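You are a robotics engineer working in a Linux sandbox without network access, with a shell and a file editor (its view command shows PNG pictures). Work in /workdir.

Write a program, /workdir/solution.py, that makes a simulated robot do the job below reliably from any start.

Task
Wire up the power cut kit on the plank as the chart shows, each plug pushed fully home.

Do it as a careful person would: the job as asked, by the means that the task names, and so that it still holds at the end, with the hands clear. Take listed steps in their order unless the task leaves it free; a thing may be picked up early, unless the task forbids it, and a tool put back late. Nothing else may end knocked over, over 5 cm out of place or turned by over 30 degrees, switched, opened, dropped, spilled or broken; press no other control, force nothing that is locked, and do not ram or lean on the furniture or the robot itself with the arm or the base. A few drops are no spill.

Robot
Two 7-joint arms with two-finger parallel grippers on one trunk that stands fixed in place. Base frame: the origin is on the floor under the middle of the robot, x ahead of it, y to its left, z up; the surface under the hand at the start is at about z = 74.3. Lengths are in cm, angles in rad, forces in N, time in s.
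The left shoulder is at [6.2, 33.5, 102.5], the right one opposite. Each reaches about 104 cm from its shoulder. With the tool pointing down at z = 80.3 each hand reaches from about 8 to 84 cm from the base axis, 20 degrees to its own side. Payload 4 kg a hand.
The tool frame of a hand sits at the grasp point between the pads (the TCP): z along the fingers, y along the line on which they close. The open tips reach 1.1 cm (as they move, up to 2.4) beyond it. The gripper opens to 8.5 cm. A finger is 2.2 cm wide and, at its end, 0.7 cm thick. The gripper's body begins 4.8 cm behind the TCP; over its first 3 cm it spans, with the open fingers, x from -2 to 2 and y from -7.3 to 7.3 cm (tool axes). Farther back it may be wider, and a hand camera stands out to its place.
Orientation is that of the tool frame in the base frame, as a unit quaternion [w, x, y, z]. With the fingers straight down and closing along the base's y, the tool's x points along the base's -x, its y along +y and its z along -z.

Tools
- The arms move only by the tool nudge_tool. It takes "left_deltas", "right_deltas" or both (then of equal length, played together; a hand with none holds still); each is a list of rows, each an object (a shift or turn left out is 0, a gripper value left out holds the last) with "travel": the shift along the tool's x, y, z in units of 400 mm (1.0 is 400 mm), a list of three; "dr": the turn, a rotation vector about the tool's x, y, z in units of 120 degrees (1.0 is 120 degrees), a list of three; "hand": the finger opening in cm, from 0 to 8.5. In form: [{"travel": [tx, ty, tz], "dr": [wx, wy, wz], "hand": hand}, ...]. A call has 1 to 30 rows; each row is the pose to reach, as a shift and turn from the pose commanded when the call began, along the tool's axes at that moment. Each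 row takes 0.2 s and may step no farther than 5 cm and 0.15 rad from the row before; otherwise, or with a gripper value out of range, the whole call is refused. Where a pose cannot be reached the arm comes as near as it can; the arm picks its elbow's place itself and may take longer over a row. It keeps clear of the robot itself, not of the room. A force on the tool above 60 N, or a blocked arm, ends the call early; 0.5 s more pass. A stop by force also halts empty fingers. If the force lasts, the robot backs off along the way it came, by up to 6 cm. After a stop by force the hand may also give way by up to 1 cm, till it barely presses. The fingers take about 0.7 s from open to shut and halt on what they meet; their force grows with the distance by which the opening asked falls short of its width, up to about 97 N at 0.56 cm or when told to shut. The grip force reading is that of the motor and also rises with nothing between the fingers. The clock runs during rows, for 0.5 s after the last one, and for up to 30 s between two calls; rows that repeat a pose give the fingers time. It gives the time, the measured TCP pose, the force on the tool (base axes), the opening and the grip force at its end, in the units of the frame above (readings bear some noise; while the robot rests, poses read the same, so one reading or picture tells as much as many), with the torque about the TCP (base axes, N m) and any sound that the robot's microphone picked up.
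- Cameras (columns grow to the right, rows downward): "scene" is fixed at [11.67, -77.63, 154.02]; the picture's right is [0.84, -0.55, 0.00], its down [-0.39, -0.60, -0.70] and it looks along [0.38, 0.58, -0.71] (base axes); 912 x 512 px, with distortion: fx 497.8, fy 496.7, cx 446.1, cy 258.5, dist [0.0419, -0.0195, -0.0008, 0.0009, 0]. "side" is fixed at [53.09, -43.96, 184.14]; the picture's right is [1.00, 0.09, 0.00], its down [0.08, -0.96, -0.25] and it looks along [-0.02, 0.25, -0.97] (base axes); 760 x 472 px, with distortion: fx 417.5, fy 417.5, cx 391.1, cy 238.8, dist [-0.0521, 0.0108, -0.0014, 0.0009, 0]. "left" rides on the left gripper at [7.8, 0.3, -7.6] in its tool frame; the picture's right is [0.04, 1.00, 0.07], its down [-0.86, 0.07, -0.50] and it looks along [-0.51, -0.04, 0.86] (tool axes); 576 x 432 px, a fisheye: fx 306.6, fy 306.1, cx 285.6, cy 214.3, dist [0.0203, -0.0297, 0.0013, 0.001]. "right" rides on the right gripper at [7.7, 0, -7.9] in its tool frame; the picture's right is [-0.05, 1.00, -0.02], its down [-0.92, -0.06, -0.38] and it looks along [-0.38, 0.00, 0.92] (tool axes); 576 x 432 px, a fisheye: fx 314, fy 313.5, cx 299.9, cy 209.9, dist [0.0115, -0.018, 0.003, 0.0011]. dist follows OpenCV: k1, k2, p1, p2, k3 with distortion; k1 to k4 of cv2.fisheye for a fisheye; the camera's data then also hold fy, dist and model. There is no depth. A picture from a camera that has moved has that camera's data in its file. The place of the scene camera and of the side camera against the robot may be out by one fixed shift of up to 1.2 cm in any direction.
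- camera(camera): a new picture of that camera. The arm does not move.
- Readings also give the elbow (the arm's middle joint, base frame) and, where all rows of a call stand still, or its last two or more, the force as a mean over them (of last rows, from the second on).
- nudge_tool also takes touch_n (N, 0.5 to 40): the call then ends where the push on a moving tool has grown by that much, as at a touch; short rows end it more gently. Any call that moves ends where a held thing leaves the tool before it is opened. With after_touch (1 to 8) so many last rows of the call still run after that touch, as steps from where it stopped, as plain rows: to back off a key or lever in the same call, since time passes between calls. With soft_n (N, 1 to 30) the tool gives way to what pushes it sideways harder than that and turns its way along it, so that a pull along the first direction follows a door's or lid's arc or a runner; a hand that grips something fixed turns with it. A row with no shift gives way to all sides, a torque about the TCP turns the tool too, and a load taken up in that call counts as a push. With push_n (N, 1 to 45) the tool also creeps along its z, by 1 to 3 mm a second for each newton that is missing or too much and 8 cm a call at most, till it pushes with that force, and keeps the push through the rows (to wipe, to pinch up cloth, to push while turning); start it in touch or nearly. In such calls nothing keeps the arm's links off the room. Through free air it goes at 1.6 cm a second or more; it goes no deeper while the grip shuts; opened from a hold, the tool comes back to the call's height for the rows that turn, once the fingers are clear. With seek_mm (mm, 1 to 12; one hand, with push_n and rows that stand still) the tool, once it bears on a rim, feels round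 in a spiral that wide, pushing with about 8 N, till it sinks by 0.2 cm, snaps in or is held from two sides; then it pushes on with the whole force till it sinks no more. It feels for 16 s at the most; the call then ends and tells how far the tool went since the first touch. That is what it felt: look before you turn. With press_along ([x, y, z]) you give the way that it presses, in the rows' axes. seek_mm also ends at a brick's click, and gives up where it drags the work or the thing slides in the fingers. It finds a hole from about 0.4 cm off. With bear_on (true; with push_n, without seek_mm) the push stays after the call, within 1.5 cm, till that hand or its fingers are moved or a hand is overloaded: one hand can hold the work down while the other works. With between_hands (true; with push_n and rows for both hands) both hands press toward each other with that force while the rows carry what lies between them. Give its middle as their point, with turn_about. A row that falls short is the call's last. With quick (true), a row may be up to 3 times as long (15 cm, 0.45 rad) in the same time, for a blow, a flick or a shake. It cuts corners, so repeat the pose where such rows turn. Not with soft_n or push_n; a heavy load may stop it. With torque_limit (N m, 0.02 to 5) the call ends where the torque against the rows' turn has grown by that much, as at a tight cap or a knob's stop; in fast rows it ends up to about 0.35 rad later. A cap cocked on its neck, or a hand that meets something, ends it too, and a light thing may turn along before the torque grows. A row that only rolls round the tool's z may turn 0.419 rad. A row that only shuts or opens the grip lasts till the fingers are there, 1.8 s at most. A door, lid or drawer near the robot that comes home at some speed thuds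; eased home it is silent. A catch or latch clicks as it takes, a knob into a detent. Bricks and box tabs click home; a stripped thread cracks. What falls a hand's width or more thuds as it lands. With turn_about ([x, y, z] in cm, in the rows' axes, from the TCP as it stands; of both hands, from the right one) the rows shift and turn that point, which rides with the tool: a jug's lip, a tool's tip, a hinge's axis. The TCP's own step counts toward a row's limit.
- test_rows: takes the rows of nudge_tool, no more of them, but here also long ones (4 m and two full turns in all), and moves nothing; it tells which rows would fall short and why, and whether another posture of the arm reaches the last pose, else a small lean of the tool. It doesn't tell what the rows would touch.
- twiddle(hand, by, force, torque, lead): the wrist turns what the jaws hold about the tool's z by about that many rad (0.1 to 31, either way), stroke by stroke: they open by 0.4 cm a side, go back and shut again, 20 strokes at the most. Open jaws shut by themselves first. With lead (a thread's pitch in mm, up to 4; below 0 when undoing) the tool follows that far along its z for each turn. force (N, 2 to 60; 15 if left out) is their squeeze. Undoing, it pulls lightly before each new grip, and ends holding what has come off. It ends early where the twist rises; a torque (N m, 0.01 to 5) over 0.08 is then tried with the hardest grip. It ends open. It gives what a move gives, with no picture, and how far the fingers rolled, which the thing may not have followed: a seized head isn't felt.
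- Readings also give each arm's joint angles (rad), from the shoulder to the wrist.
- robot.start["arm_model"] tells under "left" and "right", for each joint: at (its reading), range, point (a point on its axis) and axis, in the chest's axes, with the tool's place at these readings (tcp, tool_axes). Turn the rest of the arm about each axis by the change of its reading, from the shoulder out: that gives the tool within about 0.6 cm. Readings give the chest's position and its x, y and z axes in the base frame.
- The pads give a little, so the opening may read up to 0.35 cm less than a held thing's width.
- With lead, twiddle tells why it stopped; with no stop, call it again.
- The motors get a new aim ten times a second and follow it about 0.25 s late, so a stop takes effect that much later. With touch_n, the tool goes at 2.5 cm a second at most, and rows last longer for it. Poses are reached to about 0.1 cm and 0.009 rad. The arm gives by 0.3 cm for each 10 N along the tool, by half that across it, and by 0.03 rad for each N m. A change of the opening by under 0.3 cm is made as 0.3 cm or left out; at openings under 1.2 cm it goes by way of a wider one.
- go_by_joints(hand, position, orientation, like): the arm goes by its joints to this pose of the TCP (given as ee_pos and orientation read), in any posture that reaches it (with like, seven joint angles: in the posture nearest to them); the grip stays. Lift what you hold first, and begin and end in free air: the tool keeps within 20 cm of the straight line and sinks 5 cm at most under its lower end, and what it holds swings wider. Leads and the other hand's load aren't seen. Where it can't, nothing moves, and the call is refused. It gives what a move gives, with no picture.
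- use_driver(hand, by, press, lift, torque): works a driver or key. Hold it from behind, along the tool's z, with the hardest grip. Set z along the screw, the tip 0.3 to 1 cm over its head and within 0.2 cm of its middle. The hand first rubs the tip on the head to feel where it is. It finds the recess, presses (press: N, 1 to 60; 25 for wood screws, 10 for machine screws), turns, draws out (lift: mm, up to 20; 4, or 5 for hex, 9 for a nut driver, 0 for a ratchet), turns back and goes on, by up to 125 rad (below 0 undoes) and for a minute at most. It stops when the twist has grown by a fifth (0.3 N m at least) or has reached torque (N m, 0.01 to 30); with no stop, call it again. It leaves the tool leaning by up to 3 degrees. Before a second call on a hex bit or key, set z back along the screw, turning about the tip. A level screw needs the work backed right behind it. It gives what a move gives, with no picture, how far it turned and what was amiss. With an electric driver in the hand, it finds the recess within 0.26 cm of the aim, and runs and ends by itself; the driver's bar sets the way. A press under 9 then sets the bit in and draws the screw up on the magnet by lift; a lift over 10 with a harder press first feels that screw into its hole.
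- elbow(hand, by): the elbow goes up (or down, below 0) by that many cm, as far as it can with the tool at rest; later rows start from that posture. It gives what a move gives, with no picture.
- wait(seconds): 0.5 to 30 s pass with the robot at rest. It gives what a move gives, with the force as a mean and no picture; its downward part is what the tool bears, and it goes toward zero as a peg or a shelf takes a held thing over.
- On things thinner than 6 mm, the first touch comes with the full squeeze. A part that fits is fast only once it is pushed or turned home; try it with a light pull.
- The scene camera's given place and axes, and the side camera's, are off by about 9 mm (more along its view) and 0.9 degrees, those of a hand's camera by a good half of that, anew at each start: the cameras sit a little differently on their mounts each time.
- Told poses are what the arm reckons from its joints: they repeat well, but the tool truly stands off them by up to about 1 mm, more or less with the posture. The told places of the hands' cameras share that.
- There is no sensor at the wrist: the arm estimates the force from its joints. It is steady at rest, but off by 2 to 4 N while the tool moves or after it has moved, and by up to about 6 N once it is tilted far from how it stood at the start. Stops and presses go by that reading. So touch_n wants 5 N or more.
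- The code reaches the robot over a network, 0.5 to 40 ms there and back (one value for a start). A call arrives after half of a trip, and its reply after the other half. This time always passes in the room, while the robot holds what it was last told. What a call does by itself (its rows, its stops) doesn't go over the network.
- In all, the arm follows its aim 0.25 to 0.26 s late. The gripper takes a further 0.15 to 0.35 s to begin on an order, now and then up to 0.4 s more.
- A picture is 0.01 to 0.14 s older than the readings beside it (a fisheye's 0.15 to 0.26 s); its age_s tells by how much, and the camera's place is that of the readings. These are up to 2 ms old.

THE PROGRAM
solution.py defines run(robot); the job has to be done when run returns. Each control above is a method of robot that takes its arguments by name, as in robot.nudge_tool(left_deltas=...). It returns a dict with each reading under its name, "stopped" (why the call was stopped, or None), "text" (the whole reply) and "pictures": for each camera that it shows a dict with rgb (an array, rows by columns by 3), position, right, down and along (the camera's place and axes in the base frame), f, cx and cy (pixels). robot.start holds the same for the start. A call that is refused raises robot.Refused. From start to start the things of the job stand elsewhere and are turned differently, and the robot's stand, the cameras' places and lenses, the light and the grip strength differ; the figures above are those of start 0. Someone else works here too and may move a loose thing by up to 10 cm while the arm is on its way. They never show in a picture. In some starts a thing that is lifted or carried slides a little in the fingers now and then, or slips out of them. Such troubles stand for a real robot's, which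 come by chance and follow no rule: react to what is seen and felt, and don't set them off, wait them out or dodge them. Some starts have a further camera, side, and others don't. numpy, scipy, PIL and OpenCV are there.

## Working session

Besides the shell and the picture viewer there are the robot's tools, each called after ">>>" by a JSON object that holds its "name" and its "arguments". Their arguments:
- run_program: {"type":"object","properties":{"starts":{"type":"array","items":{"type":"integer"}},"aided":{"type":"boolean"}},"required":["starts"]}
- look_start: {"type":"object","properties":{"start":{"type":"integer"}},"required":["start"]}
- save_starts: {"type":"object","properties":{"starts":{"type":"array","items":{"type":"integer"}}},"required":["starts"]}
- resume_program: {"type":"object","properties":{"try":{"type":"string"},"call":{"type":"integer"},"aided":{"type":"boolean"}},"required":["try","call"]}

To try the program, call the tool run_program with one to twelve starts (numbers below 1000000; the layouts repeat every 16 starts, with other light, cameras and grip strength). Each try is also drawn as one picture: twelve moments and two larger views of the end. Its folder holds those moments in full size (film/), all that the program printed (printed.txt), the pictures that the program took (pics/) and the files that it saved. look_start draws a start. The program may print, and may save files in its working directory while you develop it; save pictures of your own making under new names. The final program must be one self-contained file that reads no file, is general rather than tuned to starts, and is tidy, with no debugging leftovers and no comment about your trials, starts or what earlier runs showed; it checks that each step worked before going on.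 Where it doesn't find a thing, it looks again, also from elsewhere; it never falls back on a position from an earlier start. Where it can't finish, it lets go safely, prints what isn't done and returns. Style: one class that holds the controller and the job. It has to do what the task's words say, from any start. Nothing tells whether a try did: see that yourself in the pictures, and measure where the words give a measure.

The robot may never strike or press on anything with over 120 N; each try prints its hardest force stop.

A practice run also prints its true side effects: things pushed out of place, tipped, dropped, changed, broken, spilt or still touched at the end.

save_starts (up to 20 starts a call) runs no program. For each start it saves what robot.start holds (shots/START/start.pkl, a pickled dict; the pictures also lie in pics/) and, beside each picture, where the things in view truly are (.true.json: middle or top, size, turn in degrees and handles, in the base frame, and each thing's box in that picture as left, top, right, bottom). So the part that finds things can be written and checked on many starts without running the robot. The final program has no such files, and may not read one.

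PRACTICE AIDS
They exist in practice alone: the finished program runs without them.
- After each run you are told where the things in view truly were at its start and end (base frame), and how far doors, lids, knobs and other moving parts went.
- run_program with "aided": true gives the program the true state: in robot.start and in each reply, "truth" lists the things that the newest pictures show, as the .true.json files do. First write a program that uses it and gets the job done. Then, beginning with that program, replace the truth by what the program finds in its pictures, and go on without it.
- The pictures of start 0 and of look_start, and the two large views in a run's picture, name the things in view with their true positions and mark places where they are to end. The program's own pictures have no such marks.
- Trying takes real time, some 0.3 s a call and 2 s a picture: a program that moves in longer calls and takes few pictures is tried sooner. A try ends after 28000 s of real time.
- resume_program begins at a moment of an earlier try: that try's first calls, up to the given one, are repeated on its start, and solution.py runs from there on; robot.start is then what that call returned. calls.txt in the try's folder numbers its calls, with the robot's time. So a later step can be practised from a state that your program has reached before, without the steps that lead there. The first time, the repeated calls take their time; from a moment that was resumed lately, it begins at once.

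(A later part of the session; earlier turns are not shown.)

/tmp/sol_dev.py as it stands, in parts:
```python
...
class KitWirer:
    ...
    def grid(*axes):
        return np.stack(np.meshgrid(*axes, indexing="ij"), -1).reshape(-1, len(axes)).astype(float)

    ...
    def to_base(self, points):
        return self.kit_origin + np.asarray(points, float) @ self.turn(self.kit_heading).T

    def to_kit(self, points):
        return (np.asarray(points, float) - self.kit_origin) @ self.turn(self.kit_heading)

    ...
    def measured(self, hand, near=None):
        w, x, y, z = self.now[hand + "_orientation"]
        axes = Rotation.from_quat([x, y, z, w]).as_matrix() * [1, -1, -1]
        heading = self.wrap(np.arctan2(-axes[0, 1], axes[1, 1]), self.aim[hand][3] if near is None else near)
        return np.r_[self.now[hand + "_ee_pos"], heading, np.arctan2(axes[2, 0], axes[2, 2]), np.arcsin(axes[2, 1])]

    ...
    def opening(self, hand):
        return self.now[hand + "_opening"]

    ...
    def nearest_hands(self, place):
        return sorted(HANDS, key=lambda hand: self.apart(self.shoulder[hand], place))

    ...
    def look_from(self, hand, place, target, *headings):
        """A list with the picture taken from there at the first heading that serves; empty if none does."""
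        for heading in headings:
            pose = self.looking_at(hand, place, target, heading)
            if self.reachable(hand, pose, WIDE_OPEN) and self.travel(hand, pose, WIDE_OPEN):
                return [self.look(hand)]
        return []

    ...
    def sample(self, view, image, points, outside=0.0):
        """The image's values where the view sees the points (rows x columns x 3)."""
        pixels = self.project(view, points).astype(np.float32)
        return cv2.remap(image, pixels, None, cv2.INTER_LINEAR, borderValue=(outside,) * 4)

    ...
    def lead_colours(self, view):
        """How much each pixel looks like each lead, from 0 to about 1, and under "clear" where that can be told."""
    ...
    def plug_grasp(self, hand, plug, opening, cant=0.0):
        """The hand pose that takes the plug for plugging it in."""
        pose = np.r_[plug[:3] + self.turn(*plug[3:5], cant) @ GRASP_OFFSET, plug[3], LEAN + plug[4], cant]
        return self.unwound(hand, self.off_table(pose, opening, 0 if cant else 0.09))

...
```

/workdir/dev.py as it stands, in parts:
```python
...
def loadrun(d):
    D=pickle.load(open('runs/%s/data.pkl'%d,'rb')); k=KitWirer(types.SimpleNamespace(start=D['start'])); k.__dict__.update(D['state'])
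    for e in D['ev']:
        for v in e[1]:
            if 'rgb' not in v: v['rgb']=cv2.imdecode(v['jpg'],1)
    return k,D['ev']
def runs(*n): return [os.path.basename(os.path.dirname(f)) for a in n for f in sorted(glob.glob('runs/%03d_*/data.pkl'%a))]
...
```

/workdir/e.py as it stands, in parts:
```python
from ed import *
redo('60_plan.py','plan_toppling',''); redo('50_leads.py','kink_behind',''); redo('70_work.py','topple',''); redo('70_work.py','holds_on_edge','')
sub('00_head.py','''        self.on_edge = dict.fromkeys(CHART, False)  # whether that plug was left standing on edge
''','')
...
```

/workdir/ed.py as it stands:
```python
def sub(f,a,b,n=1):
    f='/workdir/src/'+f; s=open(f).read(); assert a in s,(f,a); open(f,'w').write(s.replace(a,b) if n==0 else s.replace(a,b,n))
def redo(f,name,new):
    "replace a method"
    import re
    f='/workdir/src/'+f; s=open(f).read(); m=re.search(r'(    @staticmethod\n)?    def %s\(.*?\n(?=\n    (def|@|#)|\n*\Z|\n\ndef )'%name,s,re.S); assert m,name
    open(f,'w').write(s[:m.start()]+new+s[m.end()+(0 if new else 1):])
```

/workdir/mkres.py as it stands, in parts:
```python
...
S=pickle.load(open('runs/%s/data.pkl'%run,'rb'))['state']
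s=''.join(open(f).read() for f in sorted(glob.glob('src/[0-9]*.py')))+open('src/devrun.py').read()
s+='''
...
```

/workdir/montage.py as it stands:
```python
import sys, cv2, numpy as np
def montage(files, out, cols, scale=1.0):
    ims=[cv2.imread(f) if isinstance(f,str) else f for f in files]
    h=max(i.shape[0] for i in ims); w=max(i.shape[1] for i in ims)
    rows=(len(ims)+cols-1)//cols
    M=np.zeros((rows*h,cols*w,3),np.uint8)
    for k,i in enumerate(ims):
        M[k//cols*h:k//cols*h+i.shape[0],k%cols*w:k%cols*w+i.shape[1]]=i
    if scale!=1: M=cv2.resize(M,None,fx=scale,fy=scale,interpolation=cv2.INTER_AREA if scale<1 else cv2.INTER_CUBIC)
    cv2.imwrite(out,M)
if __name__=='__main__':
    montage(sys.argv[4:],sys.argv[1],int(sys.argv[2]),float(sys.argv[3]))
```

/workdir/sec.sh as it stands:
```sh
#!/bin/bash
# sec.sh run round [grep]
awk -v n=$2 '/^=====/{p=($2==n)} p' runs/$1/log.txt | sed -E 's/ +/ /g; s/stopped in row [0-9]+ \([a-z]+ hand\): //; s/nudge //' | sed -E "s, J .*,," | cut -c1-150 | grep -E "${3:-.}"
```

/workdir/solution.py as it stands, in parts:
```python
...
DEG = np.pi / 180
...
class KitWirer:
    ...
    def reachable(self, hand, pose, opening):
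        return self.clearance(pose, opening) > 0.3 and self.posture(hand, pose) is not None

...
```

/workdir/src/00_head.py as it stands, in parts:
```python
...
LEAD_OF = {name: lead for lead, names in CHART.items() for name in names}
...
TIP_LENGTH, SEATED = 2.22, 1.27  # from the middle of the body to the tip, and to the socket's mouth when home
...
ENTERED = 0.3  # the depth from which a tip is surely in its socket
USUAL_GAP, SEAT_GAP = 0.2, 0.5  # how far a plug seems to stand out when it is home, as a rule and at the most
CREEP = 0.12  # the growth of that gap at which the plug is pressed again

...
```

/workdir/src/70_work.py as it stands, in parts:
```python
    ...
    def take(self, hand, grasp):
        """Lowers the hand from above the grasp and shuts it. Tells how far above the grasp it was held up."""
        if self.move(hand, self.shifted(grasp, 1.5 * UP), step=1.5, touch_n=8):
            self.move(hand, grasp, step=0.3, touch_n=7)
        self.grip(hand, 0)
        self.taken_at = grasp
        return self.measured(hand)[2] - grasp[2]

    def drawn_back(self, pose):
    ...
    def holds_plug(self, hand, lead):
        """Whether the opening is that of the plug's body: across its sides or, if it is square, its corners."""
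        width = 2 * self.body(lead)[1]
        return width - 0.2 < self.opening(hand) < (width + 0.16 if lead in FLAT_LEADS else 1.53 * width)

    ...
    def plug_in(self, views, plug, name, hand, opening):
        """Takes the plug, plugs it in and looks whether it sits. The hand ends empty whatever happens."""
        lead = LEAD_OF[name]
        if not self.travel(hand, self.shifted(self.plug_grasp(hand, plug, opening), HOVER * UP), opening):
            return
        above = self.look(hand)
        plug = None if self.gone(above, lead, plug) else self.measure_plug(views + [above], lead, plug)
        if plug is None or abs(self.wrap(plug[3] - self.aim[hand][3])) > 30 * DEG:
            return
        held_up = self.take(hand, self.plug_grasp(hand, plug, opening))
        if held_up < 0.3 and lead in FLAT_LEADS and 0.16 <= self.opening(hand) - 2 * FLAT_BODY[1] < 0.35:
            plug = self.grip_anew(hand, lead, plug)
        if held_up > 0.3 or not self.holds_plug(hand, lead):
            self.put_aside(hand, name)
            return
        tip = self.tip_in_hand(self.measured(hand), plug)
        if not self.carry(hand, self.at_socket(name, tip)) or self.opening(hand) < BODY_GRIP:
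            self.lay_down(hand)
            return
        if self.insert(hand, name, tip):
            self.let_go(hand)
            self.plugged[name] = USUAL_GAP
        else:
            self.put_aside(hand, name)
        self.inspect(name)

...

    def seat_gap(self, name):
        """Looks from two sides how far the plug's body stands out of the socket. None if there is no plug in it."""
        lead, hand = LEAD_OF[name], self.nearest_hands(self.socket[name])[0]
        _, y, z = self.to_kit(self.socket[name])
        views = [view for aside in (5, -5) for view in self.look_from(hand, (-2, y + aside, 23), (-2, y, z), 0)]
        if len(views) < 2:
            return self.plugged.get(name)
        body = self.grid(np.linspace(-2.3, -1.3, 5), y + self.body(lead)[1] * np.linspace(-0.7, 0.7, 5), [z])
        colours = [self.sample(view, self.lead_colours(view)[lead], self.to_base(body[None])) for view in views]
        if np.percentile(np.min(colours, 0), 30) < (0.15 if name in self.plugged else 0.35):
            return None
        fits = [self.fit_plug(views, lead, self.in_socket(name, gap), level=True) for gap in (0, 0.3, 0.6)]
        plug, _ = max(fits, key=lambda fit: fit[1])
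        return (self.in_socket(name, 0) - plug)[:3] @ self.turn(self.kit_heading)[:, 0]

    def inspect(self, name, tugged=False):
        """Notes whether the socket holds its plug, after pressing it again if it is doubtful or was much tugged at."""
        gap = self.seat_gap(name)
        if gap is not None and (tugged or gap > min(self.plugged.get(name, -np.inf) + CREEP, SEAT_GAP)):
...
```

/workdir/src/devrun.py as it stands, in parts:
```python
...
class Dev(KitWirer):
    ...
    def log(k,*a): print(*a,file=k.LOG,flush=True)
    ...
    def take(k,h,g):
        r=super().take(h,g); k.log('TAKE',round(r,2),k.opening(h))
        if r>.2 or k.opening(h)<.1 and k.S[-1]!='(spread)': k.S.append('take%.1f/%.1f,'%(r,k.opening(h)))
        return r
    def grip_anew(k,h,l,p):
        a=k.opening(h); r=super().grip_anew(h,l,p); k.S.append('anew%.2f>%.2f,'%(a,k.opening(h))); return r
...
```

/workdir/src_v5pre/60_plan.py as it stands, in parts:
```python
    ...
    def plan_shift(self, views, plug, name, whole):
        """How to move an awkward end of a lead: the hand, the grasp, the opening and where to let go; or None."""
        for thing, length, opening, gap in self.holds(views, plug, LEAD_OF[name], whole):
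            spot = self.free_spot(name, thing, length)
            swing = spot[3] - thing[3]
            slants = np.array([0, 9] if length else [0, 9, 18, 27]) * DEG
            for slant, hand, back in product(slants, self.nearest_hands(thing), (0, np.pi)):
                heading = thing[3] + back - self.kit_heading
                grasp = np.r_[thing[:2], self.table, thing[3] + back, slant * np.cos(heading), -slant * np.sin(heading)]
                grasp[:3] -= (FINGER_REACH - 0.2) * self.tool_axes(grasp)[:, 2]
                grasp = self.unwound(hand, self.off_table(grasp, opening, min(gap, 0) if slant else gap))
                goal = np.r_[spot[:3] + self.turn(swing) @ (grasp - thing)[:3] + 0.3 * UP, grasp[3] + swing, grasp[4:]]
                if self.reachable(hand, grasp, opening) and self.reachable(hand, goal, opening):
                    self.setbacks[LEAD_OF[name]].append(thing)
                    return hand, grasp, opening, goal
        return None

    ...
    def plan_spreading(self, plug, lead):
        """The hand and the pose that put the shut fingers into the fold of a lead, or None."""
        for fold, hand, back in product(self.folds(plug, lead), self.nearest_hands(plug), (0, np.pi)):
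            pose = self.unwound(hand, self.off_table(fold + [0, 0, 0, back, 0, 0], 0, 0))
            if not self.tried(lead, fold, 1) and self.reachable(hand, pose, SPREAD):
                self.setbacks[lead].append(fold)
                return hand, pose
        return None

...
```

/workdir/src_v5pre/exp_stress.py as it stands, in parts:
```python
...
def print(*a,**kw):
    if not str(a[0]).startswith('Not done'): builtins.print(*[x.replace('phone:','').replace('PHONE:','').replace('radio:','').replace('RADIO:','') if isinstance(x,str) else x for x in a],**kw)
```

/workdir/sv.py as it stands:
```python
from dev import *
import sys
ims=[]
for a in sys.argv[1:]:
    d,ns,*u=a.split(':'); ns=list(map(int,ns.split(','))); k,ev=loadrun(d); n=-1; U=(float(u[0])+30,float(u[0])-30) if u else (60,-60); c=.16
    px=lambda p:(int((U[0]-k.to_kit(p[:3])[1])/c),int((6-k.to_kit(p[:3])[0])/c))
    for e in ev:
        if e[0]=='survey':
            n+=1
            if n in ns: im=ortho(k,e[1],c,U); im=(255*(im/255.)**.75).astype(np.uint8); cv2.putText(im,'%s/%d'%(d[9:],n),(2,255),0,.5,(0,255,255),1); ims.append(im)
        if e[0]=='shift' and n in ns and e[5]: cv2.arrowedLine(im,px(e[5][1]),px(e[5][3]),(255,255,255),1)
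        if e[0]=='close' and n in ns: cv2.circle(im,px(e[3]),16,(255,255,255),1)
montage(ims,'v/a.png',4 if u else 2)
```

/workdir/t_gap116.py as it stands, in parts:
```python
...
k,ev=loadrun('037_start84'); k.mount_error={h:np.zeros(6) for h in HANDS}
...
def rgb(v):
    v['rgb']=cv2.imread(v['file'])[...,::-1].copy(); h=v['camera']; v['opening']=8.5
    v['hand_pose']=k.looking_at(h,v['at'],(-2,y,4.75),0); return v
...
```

```bash
cd /workdir && cat > e5.py <<'EOF'
from ed import *
redo('70_work.py','seat_gap','''    def seat_gap(self, name):
        """Looks from two sides how far the plug's body stands out of the socket. None if there is no plug in it."""
        lead, hand = LEAD_OF[name], self.nearest_hands(self.socket[name])[0]
        x, y, z = self.to_kit(self.socket[name])
        views = [view for aside in (5, -5) for view in self.look_from(hand, (-2, y + aside, 23), (-2, y, z), 0)]
        if len(views) < 2:
            return self.plugged.get(name)
        out, across = np.arange(1.3, 4.5, 0.02), np.linspace(-1, 1, 101)
        points = self.to_base(self.grid(x - out, y + across, [z])).reshape(len(out), -1, 3)
        colour = np.min([self.sample(view, self.lead_colours(view)[lead], points) for view in views], 0)
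        on_body = out < 2.1
        body = colour[on_body][:, np.abs(across) < 0.3]
        if np.percentile(body, 30) < (0.15 if name in self.plugged else 0.35):
            return None
        widths = (colour > np.median(body) / 2).sum(1)
        behind_body = ~on_body & (widths < 0.75 * np.median(widths[on_body]))
        return min(out[behind_body], default=out[-1]) - SEATED - self.body(lead)[0]
''')
sub('00_head.py','USUAL_GAP, SEAT_GAP = 0.2, 0.5 ','USUAL_GAP, SEAT_GAP = 0.15, 0.35 ')
sub('00_head.py','CREEP = 0.12 ','CREEP = 0.11 ')
sub('70_work.py','''        """Lowers the hand from above the grasp and shuts it. Tells how far above the grasp it was held up."""''','''        """Lowers the hand from above the grasp and shuts it. Tells whether it did so without being held up."""''')
sub('70_work.py','''        return self.measured(hand)[2] - grasp[2]
''','''        return not self.now["stopped"] and self.measured(hand)[2] < grasp[2] + 0.3
''')
sub('70_work.py','''        held_up = self.take(hand, self.plug_grasp(hand, plug, opening))
        if held_up < 0.3 and lead''','''        taken = self.take(hand, self.plug_grasp(hand, plug, opening))
        if taken and lead''')
sub('70_work.py','if held_up > 0.3 or not self.holds_plug(hand, lead):','if not (taken and self.holds_plug(hand, lead)):')
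sub('devrun.py','''r=super().take(h,g); k.log''','''ok=super().take(h,g); r=k.measured(h)[2]-g[2]; k.log''')
sub('devrun.py','''(r,k.opening(h)))
        return r
    def grip_anew''','''(r,k.opening(h)))
        return ok
    def grip_anew''')
EOF
python3 e5.py; cat t_gap116.py; grep -h -B1 "^TAKE" runs/0[2-5]*/log.txt | grep "stopped in" | sed -E 's/.*stopped in row [0-9]+ \([a-z]+ hand\): //' | cut -c1-50 | sort | uniq -c
```

```text
import sys,json
from dev import *
d='038_start116'
k,ev=loadrun('037_start84'); k.mount_error={h:np.zeros(6) for h in HANDS}
pics=sorted([p for p in glob.glob('runs/%s/pics/*.png'%d) if '/000_' not in p],key=lambda f:int(f.split('/')[-1].split('_')[0]))
V=[]
for p in pics:
    j=json.load(open(p[:-3]+'json')); h=p.split('_')[-1][:-4]; v=k.view_of(h,j); v['file']=p; v['at']=k.to_kit(v['place']); V.append(v)
def rgb(v):
    v['rgb']=cv2.imread(v['file'])[...,::-1].copy(); h=v['camera']; v['opening']=8.5
    v['hand_pose']=k.looking_at(h,v['at'],(-2,y,4.75),0); return v
for n in SOCKETS:
    y=k.to_kit(k.socket[n])[1]
    S=[(i,v) for i,v in enumerate(V) if abs(v['at'][0]+2)<.7 and abs(v['at'][2]-23)<.7 and abs(abs(v['at'][1]-y)-5)<.35 and np.linalg.norm(k.project(v,k.socket[n])[0]-v['cx'])<40]
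    out=[]
    for (i,a),(j,b) in zip(S,S[1:]):
        if j==i+1:
            W=[rgb(a),rgb(b)]; fits=[k.fit_plug(W,LEAD_OF[n],k.in_socket(n,g),level=True) for g in (-.3,0,.3,.6)]; p,s=max(fits,key=lambda f:f[1])
            out.append((i,round(float((k.in_socket(n,0)-p)[:3]@k.turn(k.kit_heading)[:,0]),2),round((p[3]-k.kit_heading)/DEG)))
    print(n,out)
      3 the force on the tool passed its limit at 60 N (th
      1 the held thing left the tool; the commanded pose i
```

```bash
cd /workdir && python3 - <<'EOF'
s=open('t_gap116.py').read()
s=s[:s.index('            W=[rgb')]+'''            W=[rgb(a),rgb(b)]; k.look_from=lambda *a:[W.pop()]; g=k.seat_gap(n); out.append((i,g and round(float(g),2)))
    print(n,out)
'''
open('t_gap116b.py','w').write(s)
EOF
python3 t_gap116b.py; cat > t37.py <<'EOF'
from dev import *
n=0
for run in runs(35,36,46,52):
    k,ev=loadrun(run)
    for e in ev:
        if e[0]=='seat' and e[3] is None:
            W=list(e[1]); k.look_from=lambda *a:[W.pop()]; print(run,e[2],k.seat_gap(e[2]),end='; ')
EOF
python3 t37.py
```

```text
solar panel [(64, None), (132, 0.62), (164, 0.64), (514, 0.66)]
radio [(66, None), (152, 0.69), (166, 0.69), (516, 0.69)]
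PANEL [(68, None), (142, 0.58), (168, 0.6), (518, 0.64)]
RADIO [(70, None), (162, 0.69), (170, 0.73), (520, 0.73)]
PHONES [(48, None), (72, None), (73, None), (74, None), (172, None), (512, None), (522, None)]
LAMP 1 [(76, None), (121, None), (174, None), (524, None)]
LAMP 2 [(38, None), (78, None), (176, None), (526, None)]
phone dock [(80, None), (101, None), (178, None), (528, None)]
green lamp [(82, None), (111, None), (180, None), (530, None)]
blue lamp [(28, None), (84, None), (182, None), (532, None)]
036_start87 phone dock None; 046_start116 solar panel None; 046_start116 radio None; 046_start116 PANEL None; 046_start116 RADIO None; 046_start116 PHONES None; 046_start116 LAMP 1 None; 046_start116 phone dock None; 046_start116 green lamp None; 046_start121 PHONES None; 046_start135 phone dock None; 046_start135 phone dock None; 046_start135 PHONES None; 046_start135 phone dock None; 046_start135 PHONES None; 046_start135 phone dock None; 052_start123 radio None; 
```

```bash
cd /workdir && sed -i "s/^k,ev=loadrun.*/k,ev=loadrun('046_start116')/" t_gap116b.py && python3 t_gap116b.py
```

```text
solar panel [(64, None), (132, 0.08), (164, 0.1), (514, 0.12)]
radio [(66, None), (152, 0.19), (166, 0.19), (516, 0.19)]
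PANEL [(68, None), (142, 0.0), (168, 0.06), (518, 0.08)]
RADIO [(70, None), (162, 0.15), (170, 0.15), (520, 0.15)]
PHONES []
LAMP 1 []
LAMP 2 []
phone dock []
green lamp []
blue lamp []
```

```bash
cd /workdir && sed -i "s/<\.7/<1.2/g; s/<\.35/<.7/" t_gap116b.py && python3 t_gap116b.py; python3 - <<'EOF'
import os; os.chdir('/workdir')
exec(open('t_gap116b.py').read().split('def rgb')[0])
print(k.mount_error); print([ (i,V[i]['at']) for i in (80,81,101,102,178,179,528,529)], k.to_kit(k.socket['phone dock']))
EOF
```

```text
solar panel [(64, None), (132, 0.08), (164, 0.1), (514, 0.12)]
radio [(66, None), (152, 0.19), (166, 0.19), (516, 0.19)]
PANEL [(68, None), (142, 0.0), (168, 0.06), (518, 0.08)]
RADIO [(70, None), (162, 0.15), (170, 0.15), (520, 0.15)]
PHONES []
LAMP 1 []
LAMP 2 []
phone dock []
green lamp []
blue lamp []
{'left': array([ 0.04, -0.53,  0.18,  0.  ,  0.01, -0.  ]), 'right': array([ 0.95, -0.16,  1.26,  0.01,  0.  , -0.01])}
[(80, array([ -2.03, -15.75,  22.17])), (81, array([ -1.96, -25.07,  21.54])), (101, array([ -2.05, -15.77,  22.16])), (102, array([ -2.  , -25.13,  21.63])), (178, array([ -1.91, -15.72,  22.12])), (179, array([ -1.96, -25.05,  21.52])), (528, array([ -1.94, -15.76,  22.14])), (529, array([ -1.97, -25.12,  21.55]))] [  0.04 -19.45   4.67]
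```

```bash
cd /workdir && sed -i "s/k.to_kit(v\['place'\])/k.to_kit(v['told_place'])/" t_gap116b.py && python3 t_gap116b.py
```

```text
solar panel [(64, None), (132, 0.08), (164, 0.1), (514, 0.12)]
radio [(66, None), (152, 0.19), (166, 0.19), (516, 0.19)]
PANEL [(68, None), (142, 0.0), (168, 0.06), (518, 0.08)]
RADIO [(70, None), (162, 0.15), (170, 0.15), (520, 0.15)]
PHONES [(48, 0.17), (72, 0.57), (73, 0.51), (74, 0.55), (172, None), (512, 0.11), (522, 0.13)]
LAMP 1 [(76, None), (121, 0.08), (174, 0.04), (524, 0.08)]
LAMP 2 [(38, 0.06), (78, 0.08), (176, 0.06), (526, 0.16)]
phone dock [(80, None), (101, 0.21), (178, 0.19), (528, 0.35)]
green lamp [(82, None), (111, 0.06), (180, 0.08), (530, 0.02)]
blue lamp [(28, 0.06), (84, 0.08), (182, 0.06), (532, 0.08)]
```

```bash
cd /workdir && grep "=====" runs/052_start142/log.txt | sed -E 's/ +/ /g' | grep -E "blue|LAMP|green"; for r in 1 2 4; do ./sec.sh 052_start142 $r | grep -vE " 8\.[45][0-9]? [0-9.]+ *(refused.*)?$" | head -9; done; python3 sv.py 052_start142:1,2,4,5,14,16,17,19,20,21,23,24:-20
```

```text
===== 1 blue lamp 1.28 [ -3.6 -12.55 0.6 97.5 0. 0. ]
===== 2 blue lamp 1.3 [ -3.45 -12.4 0.6 97.5 0. 0. ]
===== 4 blue lamp 0.65 [ -5.1 -18.7 0.6 -67.5 0. 0. ]
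===== 12 LAMP 2 1.32 [-14.4 -28.9 0.6 105. 0. 0. ]
===== 14 blue lamp 0.59 [ -10.65 -20.2 0.6 -165. 0. 0. ]
===== 16 blue lamp 0.5 [ -20.25 -13. 0.6 -157.5 0. 0. ]
===== 17 blue lamp 1.17 [ -3. -14.95 0.6 15. 0. 0. ]
===== 18 blue lamp 1.12 [ -6.3 -26.95 0.6 0. 0. 0. ]
===== 19 LAMP 1 1.18 [ -22.05 -32.2 0.6 -135. 0. 0. ]
===== 20 LAMP 1 1.21 [ -21.3 -30.7 0.6 -165. 0. 0. ]
===== 21 LAMP 1 1.24 [ -21.6 -30.7 0.6 -157.5 0. 0. ]
===== 22 LAMP 1 1.24 [ -21. -28.9 0.6 -157.5 0. 0. ]
===== 23 green lamp 1.2 [ -20.25 -29.95 0.6 -112.5 0. 0. ]
===== 24 green lamp 1.25 [ -18.9 -30.7 0.6 -105. 0. 0. ]
===== 25 LAMP 1 1.29 [ -21.15 -29.95 0.6 -165. 0. 0. ]
===== 26 LAMP 1 1.3 [-19.05 -37. 0.6 -97.5 0. 0. ]
===== 1 blue lamp 1.28 [ -3.6 -12.55 0.6 97.5 0. 0. ]
FIT 3 [ -3.84 -12.47 0.6 99.95 -0.01 -0.06] true None
SHIFT ('right', array([ -4.52, -12.47, 2.87, 99.95, -3.11, -17.73]), np.float64(2.101263560958263), array([-12.58, -13.65, 3.17, 68.75, -3.11, -17.73]
 r [ -4.51 -12.46 6.82 99.97 -3.15 -17.67] [ 0.5 -0.6 2.5] 2.17 241.0
 r [ -4.55 -12.47 4.35 99.97 -3.15 -17.67] [ 0. -0.6 0.4] 2.17 243.7
 r [ -4.5 -12.4 3.52 99.97 -3.15 -17.67] [ 0.1 -0.6 1.2] 2.17 245.6 the force on the tool changed by as much as was asked; the
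 r [ -4.55 -12.52 3.55 99.97 -3.15 -17.67] [ 0.3 -1. 1.4] 0.0 246.7
TAKE 0.67 0.0
 r [-12.65 -13.75 3.13 68.48 -2.89 -17.68] [ 0.8 -1.2 0.5] 0.0 256.0
===== 2 blue lamp 1.3 [ -3.45 -12.4 0.6 97.5 0. 0. ]
FIT 3 [ -3.48 -12.52 0.6 95.21 -0. 0.01] true None
SHIFT ('right', array([ -4.48, -12.51, 2.97, 95.21, -2.45, -26.89]), np.float64(2.100303786995281), array([-12.89, -12.55, 3.27, 68.75, -2.45, -26.89]
 r [ -4.51 -12.54 6.99 95.02 -2.61 -26.71] [-1.5 -1.1 1. ] 2.08 300.4
 r [ -4.5 -12.56 4.48 95.02 -2.61 -26.71] [-0.4 -1.1 1.8] 2.08 303.2
 r [ -4.53 -12.53 2.94 95.42 -2.55 -26.73] [ 0.5 -0.5 2. ] 2.08 304.7
 r [ -4.51 -12.53 2.97 95.41 -2.46 -26.81] [-0.2 -1.9 2.6] 0.0 306.0
TAKE -0.01 0.0
 r [-12.88 -12.6 3.18 68.85 -2.34 -26.87] [ 0.7 -0.4 3.2] 0.0 315.6
===== 4 blue lamp 0.65 [ -5.1 -18.7 0.6 -67.5 0. 0. ]
FIT 3 None true None
SHIFT ('right', array([ -6.25, -15.93, 2.35, -67.5 , 0. , 0. ]), 1.6, array([-14. , -30. , 2.65, -67.5 , 0. , 0. ]))
 r [ -6.23 -15.94 6.37 -67.53 0.16 -0.03] [1.2 0.7 1.3] 1.55 393.5
 r [ -6.22 -15.97 3.89 -67.53 0.22 -0.13] [0.5 0.4 0.9] 1.55 396.4
 r [ -6.2 -15.89 2.35 -67.53 0.22 -0.13] [ 1.9 -0.7 0.6] 1.55 397.9
 r [ -6.2 -15.89 2.36 -67.53 0.22 -0.13] [ 1.8 -0.3 1.1] 1.24 400.0
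TAKE 0.01 1.24
 r [-13.95 -30.03 2.71 -67.53 0.1 0.06] [ 1. -2.4 0.7] 1.24 414.6
```

View /workdir/v/a.png

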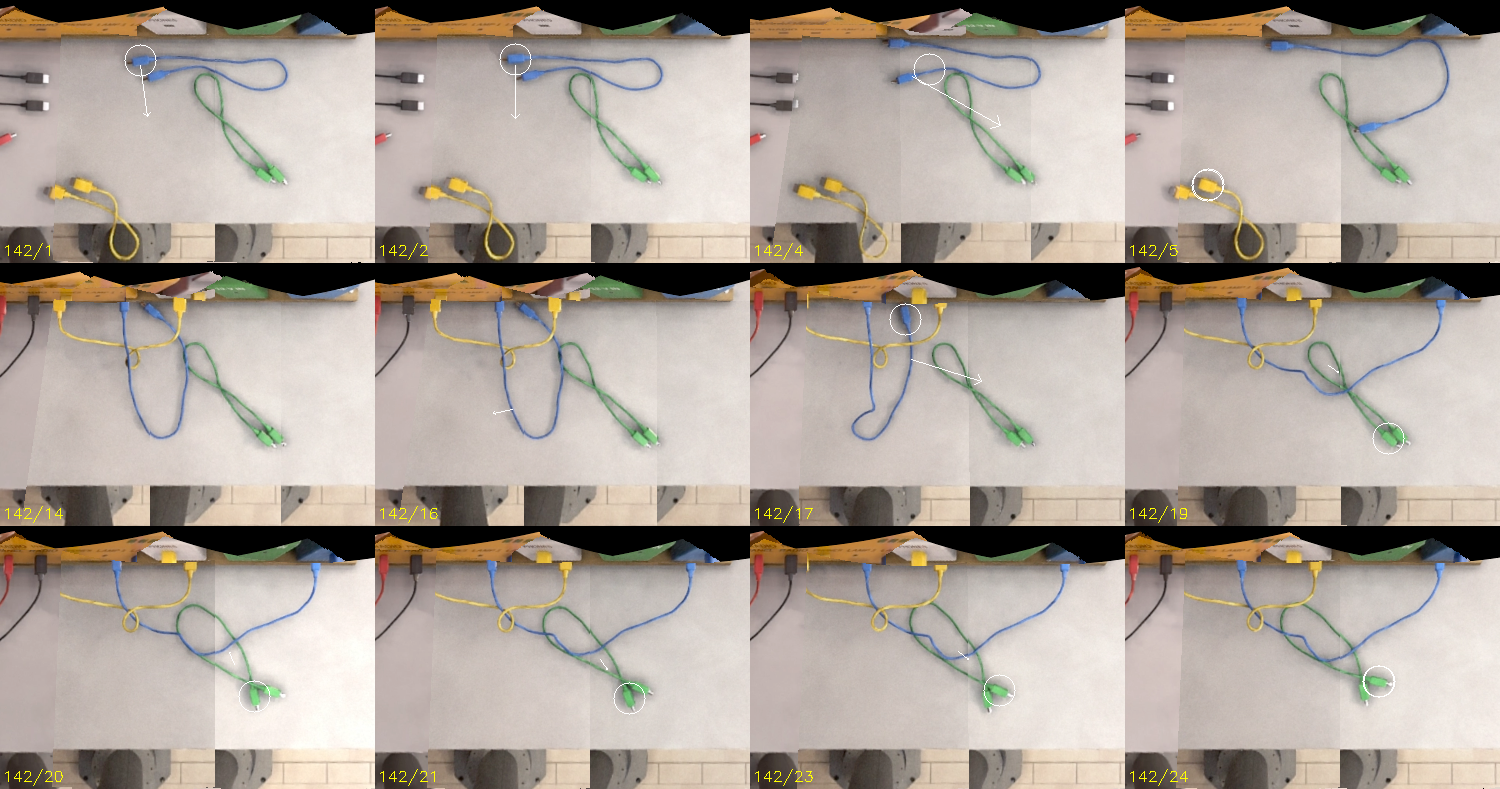

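```bash
cd /workdir && cat > st_slant.py <<'EOF'
import glob,re,numpy as np
out=[]
for f in sorted(glob.glob('runs/0[2-5]*/log.txt')):
    g=None
    for l in open(f):
        if l.startswith('====='): g=None; hd=l.split('[')[0].strip('= ')
        if l.startswith('SHIFT (') :
            g=np.array(re.search(r'array\(\[(.*?)\]',l).group(1).split(','),float); cab='), 1.6, ' in l
        if l.startswith('TAKE') and g is not None and len(g)>5 and np.hypot(g[4],g[5])>1: out.append((round(abs(g[5])),round(g[4]),g[0],round(g[1]),round(g[3]),'cable' if cab else 'body',l.split()[1:],f[5:-8],hd))
for o in sorted(out): print(*o)
EOF
python3 st_slant.py
```

```text
3 -9 -7.41 6 162 cable ['-0.07', '0.08'] 032_start63 4 radio 1.05
4 -27 -4.99 14 -171 body ['-0.02', '1.67'] 052_start123 15 radio 1.06
4 -8 -6.95 -28 -155 cable ['0.1', '0.07'] 052_start143 5 blue lamp 1.22
4 -8 -6.55 -28 -151 cable ['0.01', '0.0'] 032_start63 13 blue lamp 1.17
5 -8 -7.09 5 148 cable ['0.1', '0.27'] 032_start63 5 radio 1.04
5 -7 -7.24 -2 -146 cable ['-0.05', '0.27'] 046_start135 38 PHONES 1.27
5 -7 -5.11 -16 -143 cable ['0.12', '0.6'] 030_start47 1 blue lamp 1.22
6 -7 -5.59 -28 -142 cable ['-0.08', '0.0'] 032_start63 12 blue lamp 1.17
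6 -7 -4.51 -12 137 body ['-0.02', '1.15'] 052_start124 0 blue lamp 1.33
6 -7 -4.32 -12 139 body ['-0.01', '1.17'] 032_start60 0 blue lamp 1.21
6 7 -7.72 6 -39 cable ['0.02', '0.11'] 032_start63 6 radio 1.02
7 -6 -4.8 -27 -133 cable ['-0.01', '0.0'] 032_start63 11 blue lamp 1.19
7 -5 -5.1 26 124 cable ['0.1', '0.6'] 032_start51 9 solar panel 1.23
7 -5 -5.04 26 125 cable ['0.06', '0.61'] 052_start131 11 solar panel 1.27
7 -5 -4.98 26 125 cable ['-0.02', '0.6'] 034_start83 10 solar panel 1.28
8 -26 -4.98 4 -197 body ['0.02', '1.19'] 046_start120 9 solar panel 1.26
8 -5 -4.97 26 122 cable ['0.04', '0.59'] 037_start99 12 solar panel 1.31
8 -4 -5.29 -14 115 body ['0.02', '1.24'] 026_start33 0 blue lamp 1.28
8 3 -8.13 11 -68 cable ['0.02', '0.6'] 034_start67 17 radio 1.09
8 4 -8.82 2 -65 cable ['-0.01', '0.0'] 030_start46 13 radio 0.91
8 4 -5.64 23 -64 cable ['-0.02', '0.2'] 030_start46 0 solar panel 1.31
8 4 -5.58 24 -64 cable ['0.01', '0.2'] 032_start62 0 solar panel 1.31
8 4 -5.4 22 -64 cable ['-0.0', '0.12'] 052_start142 0 solar panel 1.3
8 4 -5.36 22 -64 cable ['0.05', '0.27'] 037_start78 0 solar panel 1.3
8 4 -5.18 26 -63 cable ['0.03', '0.29'] 026_start37 6 solar panel 1.29
8 5 -7.54 -8 -58 body ['0.08', '1.75'] 046_start116 8 phone dock 1.28
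9 -2 -6.56 -14 101 body ['0.0', '1.36'] 030_start46 2 LAMP 2 1.32
9 -2 -5.7 -8 100 cable ['-0.02', '0.18'] 027_start35 0 blue lamp 1.18
9 -2 -5.59 -7 101 cable ['0.01', '0.25'] 034_start83 1 blue lamp 1.2
9 -1 -6.59 4 -93 body ['0.05', '1.75'] 037_start78 9 radio 1.19
9 -1 -6.52 5 -94 body ['0.01', '1.77'] 052_start142 9 radio 1.19
9 -1 -6.02 -2 99 body ['0.01', '1.67'] 032_start63 24 PHONES 1.16
9 -1 -5.92 13 -93 body ['0.03', '1.19'] 037_start74 0 solar panel 1.25
9 0 -8.83 -42 -91 body ['0.07', '1.15'] 037_start73 12 LAMP 1 1.16
9 0 -8.83 -41 -93 body ['-0.0', '1.15'] 046_start121 11 LAMP 1 1.26
9 0 -6.53 4 -93 body ['-0.02', '1.76'] 030_start46 5 radio 1.08
9 0 -6.48 4 -92 body ['0.01', '1.76'] 032_start62 5 radio 1.12
9 0 -5.96 12 -93 body ['0.09', '1.15'] 030_start42 0 solar panel 1.18
9 0 -5.93 12 -93 body ['0.1', '1.12'] 046_start122 0 solar panel 1.24
9 0 -5.88 12 -93 body ['0.01', '1.24'] 032_start58 0 solar panel 1.24
9 1 -6.63 8 -82 cable ['0.08', '0.2'] 026_start32 8 solar panel 1.24
9 1 -5.96 -13 81 body ['-0.03', '1.28'] 034_start75 3 blue lamp 1.19
9 2 -6.39 5 -75 body ['0.06', '1.7'] 052_start143 2 radio 1.26
9 2 -6.34 5 -75 body ['0.02', '1.72'] 030_start47 4 radio 1.04
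9 2 -6.3 5 -74 body ['0.04', '1.71'] 037_start79 2 radio 1.1
9 2 -6.25 5 -76 body ['0.65', '0.19'] 032_start63 2 radio 1.08
14 23 -5.92 -10 -31 body ['0.08', '1.23'] 032_start54 0 blue lamp 1.24
14 23 -5.88 -10 -30 body ['0.23', '1.23'] 046_start54 0 blue lamp 1.29
14 23 -5.85 -10 -31 body ['-0.04', '1.39'] 030_start22 6 blue lamp 1.23
14 23 -5.84 -10 -32 body ['0.11', '1.32'] 030_start214 0 blue lamp 1.26
15 22 -5.94 -11 -34 body ['0.1', '1.25'] 034_start86 6 blue lamp 1.26
15 22 -5.84 -11 -34 body ['0.01', '1.36'] 026_start38 4 blue lamp 1.21
16 -8 -5.26 -16 117 body ['-0.05', '0.0'] 032_start63 14 blue lamp 1.18
16 8 -7.43 -1 62 body ['0.03', '1.32'] 030_start43 8 blue lamp 1.29
16 22 -4.72 -12 -37 body ['0.01', '1.31'] 034_start76 0 blue lamp 1.18
17 -7 -5.48 -8 112 body ['0.38', '0.16'] 032_start63 10 LAMP 2 1.21
17 -6 -5.72 -8 110 body ['0.28', '1.28'] 030_start47 0 LAMP 2 1.27
17 -6 -5.69 -9 111 body ['0.11', '1.37'] 037_start79 5 LAMP 2 1.28
17 4 -7.72 2 76 body ['0.06', '1.76'] 032_start62 14 phone dock 1.23
17 21 -4.97 -12 -39 body ['0.05', '1.32'] 030_start44 0 blue lamp 1.23
18 -3 -4.91 -9 101 body ['0.3', '0.49'] 032_start63 18 LAMP 2 1.14
18 -3 -4.54 -12 99 body ['0.02', '1.4'] 030_start46 1 blue lamp 1.32
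18 -3 -4.54 -12 101 body ['0.02', '1.41'] 037_start78 1 blue lamp 1.29
18 -3 -4.53 -13 100 body ['-0.02', '1.37'] 032_start62 1 blue lamp 1.32
18 -3 -4.52 -12 100 body ['0.67', '0.0'] 052_start142 1 blue lamp 1.28
18 0 -5.73 4 -90 body ['0.12', '1.33'] 037_start80 14 solar panel 1.33
19 19 -6.7 -3 -44 body ['0.14', '0.0'] 026_start36 3 phone dock 1.25
27 -2 -4.48 -13 95 body ['-0.01', '0.0'] 052_start142 2 blue lamp 1.3
```

```bash
cd /workdir && cat > e5.py <<'EOF'
from ed import *
sub('60_plan.py','''                if self.reachable(hand, grasp, opening) and self.reachable(hand, goal, opening):''',
'''                if abs(grasp[5]) < 20 * DEG and all(self.reachable(hand, pose, opening) for pose in (grasp, goal)):''')
sub('60_plan.py','''        """The hand and the pose that put the shut fingers into the fold of a lead, or None."""
''','''        """The hand and the pose that put the shut fingers into the fold of a lead, or None."""
        if len(self.setbacks[lead]) > 5 and len(self.setbacks[lead]) % 3:
            return None  # a lead that will not part is mostly moved instead
''')
EOF
python3 e5.py; cat src/[0-9]*.py src/devrun.py > solution.py && python3 -c "import solution" && awk 'length>120 {print FILENAME": "FNR}' src/[0-9]*.py; grep -n "in_socket\|USUAL_GAP\|SEAT_GAP" src/[0-9]*.py
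```

```text
src/00_head.py:69:USUAL_GAP, SEAT_GAP = 0.15, 0.35  # how far a plug seems to stand out when it is home, as a rule and at the most
src/70_work.py:228:            self.plugged[name] = USUAL_GAP
src/70_work.py:233:    def in_socket(self, name, gap):
src/70_work.py:239:        hand, plug = self.nearest_hands(self.socket[name])[0], self.in_socket(name, gap)
src/70_work.py:247:                    pushes = PUSHES if gap > SEAT_GAP or name not in self.plugged else PUSHES[:-1]
src/70_work.py:272:        if gap is not None and (tugged or gap > min(self.plugged.get(name, -np.inf) + CREEP, SEAT_GAP)):
src/70_work.py:327:            if self.plugged.get(name, np.inf) > SEAT_GAP:
```

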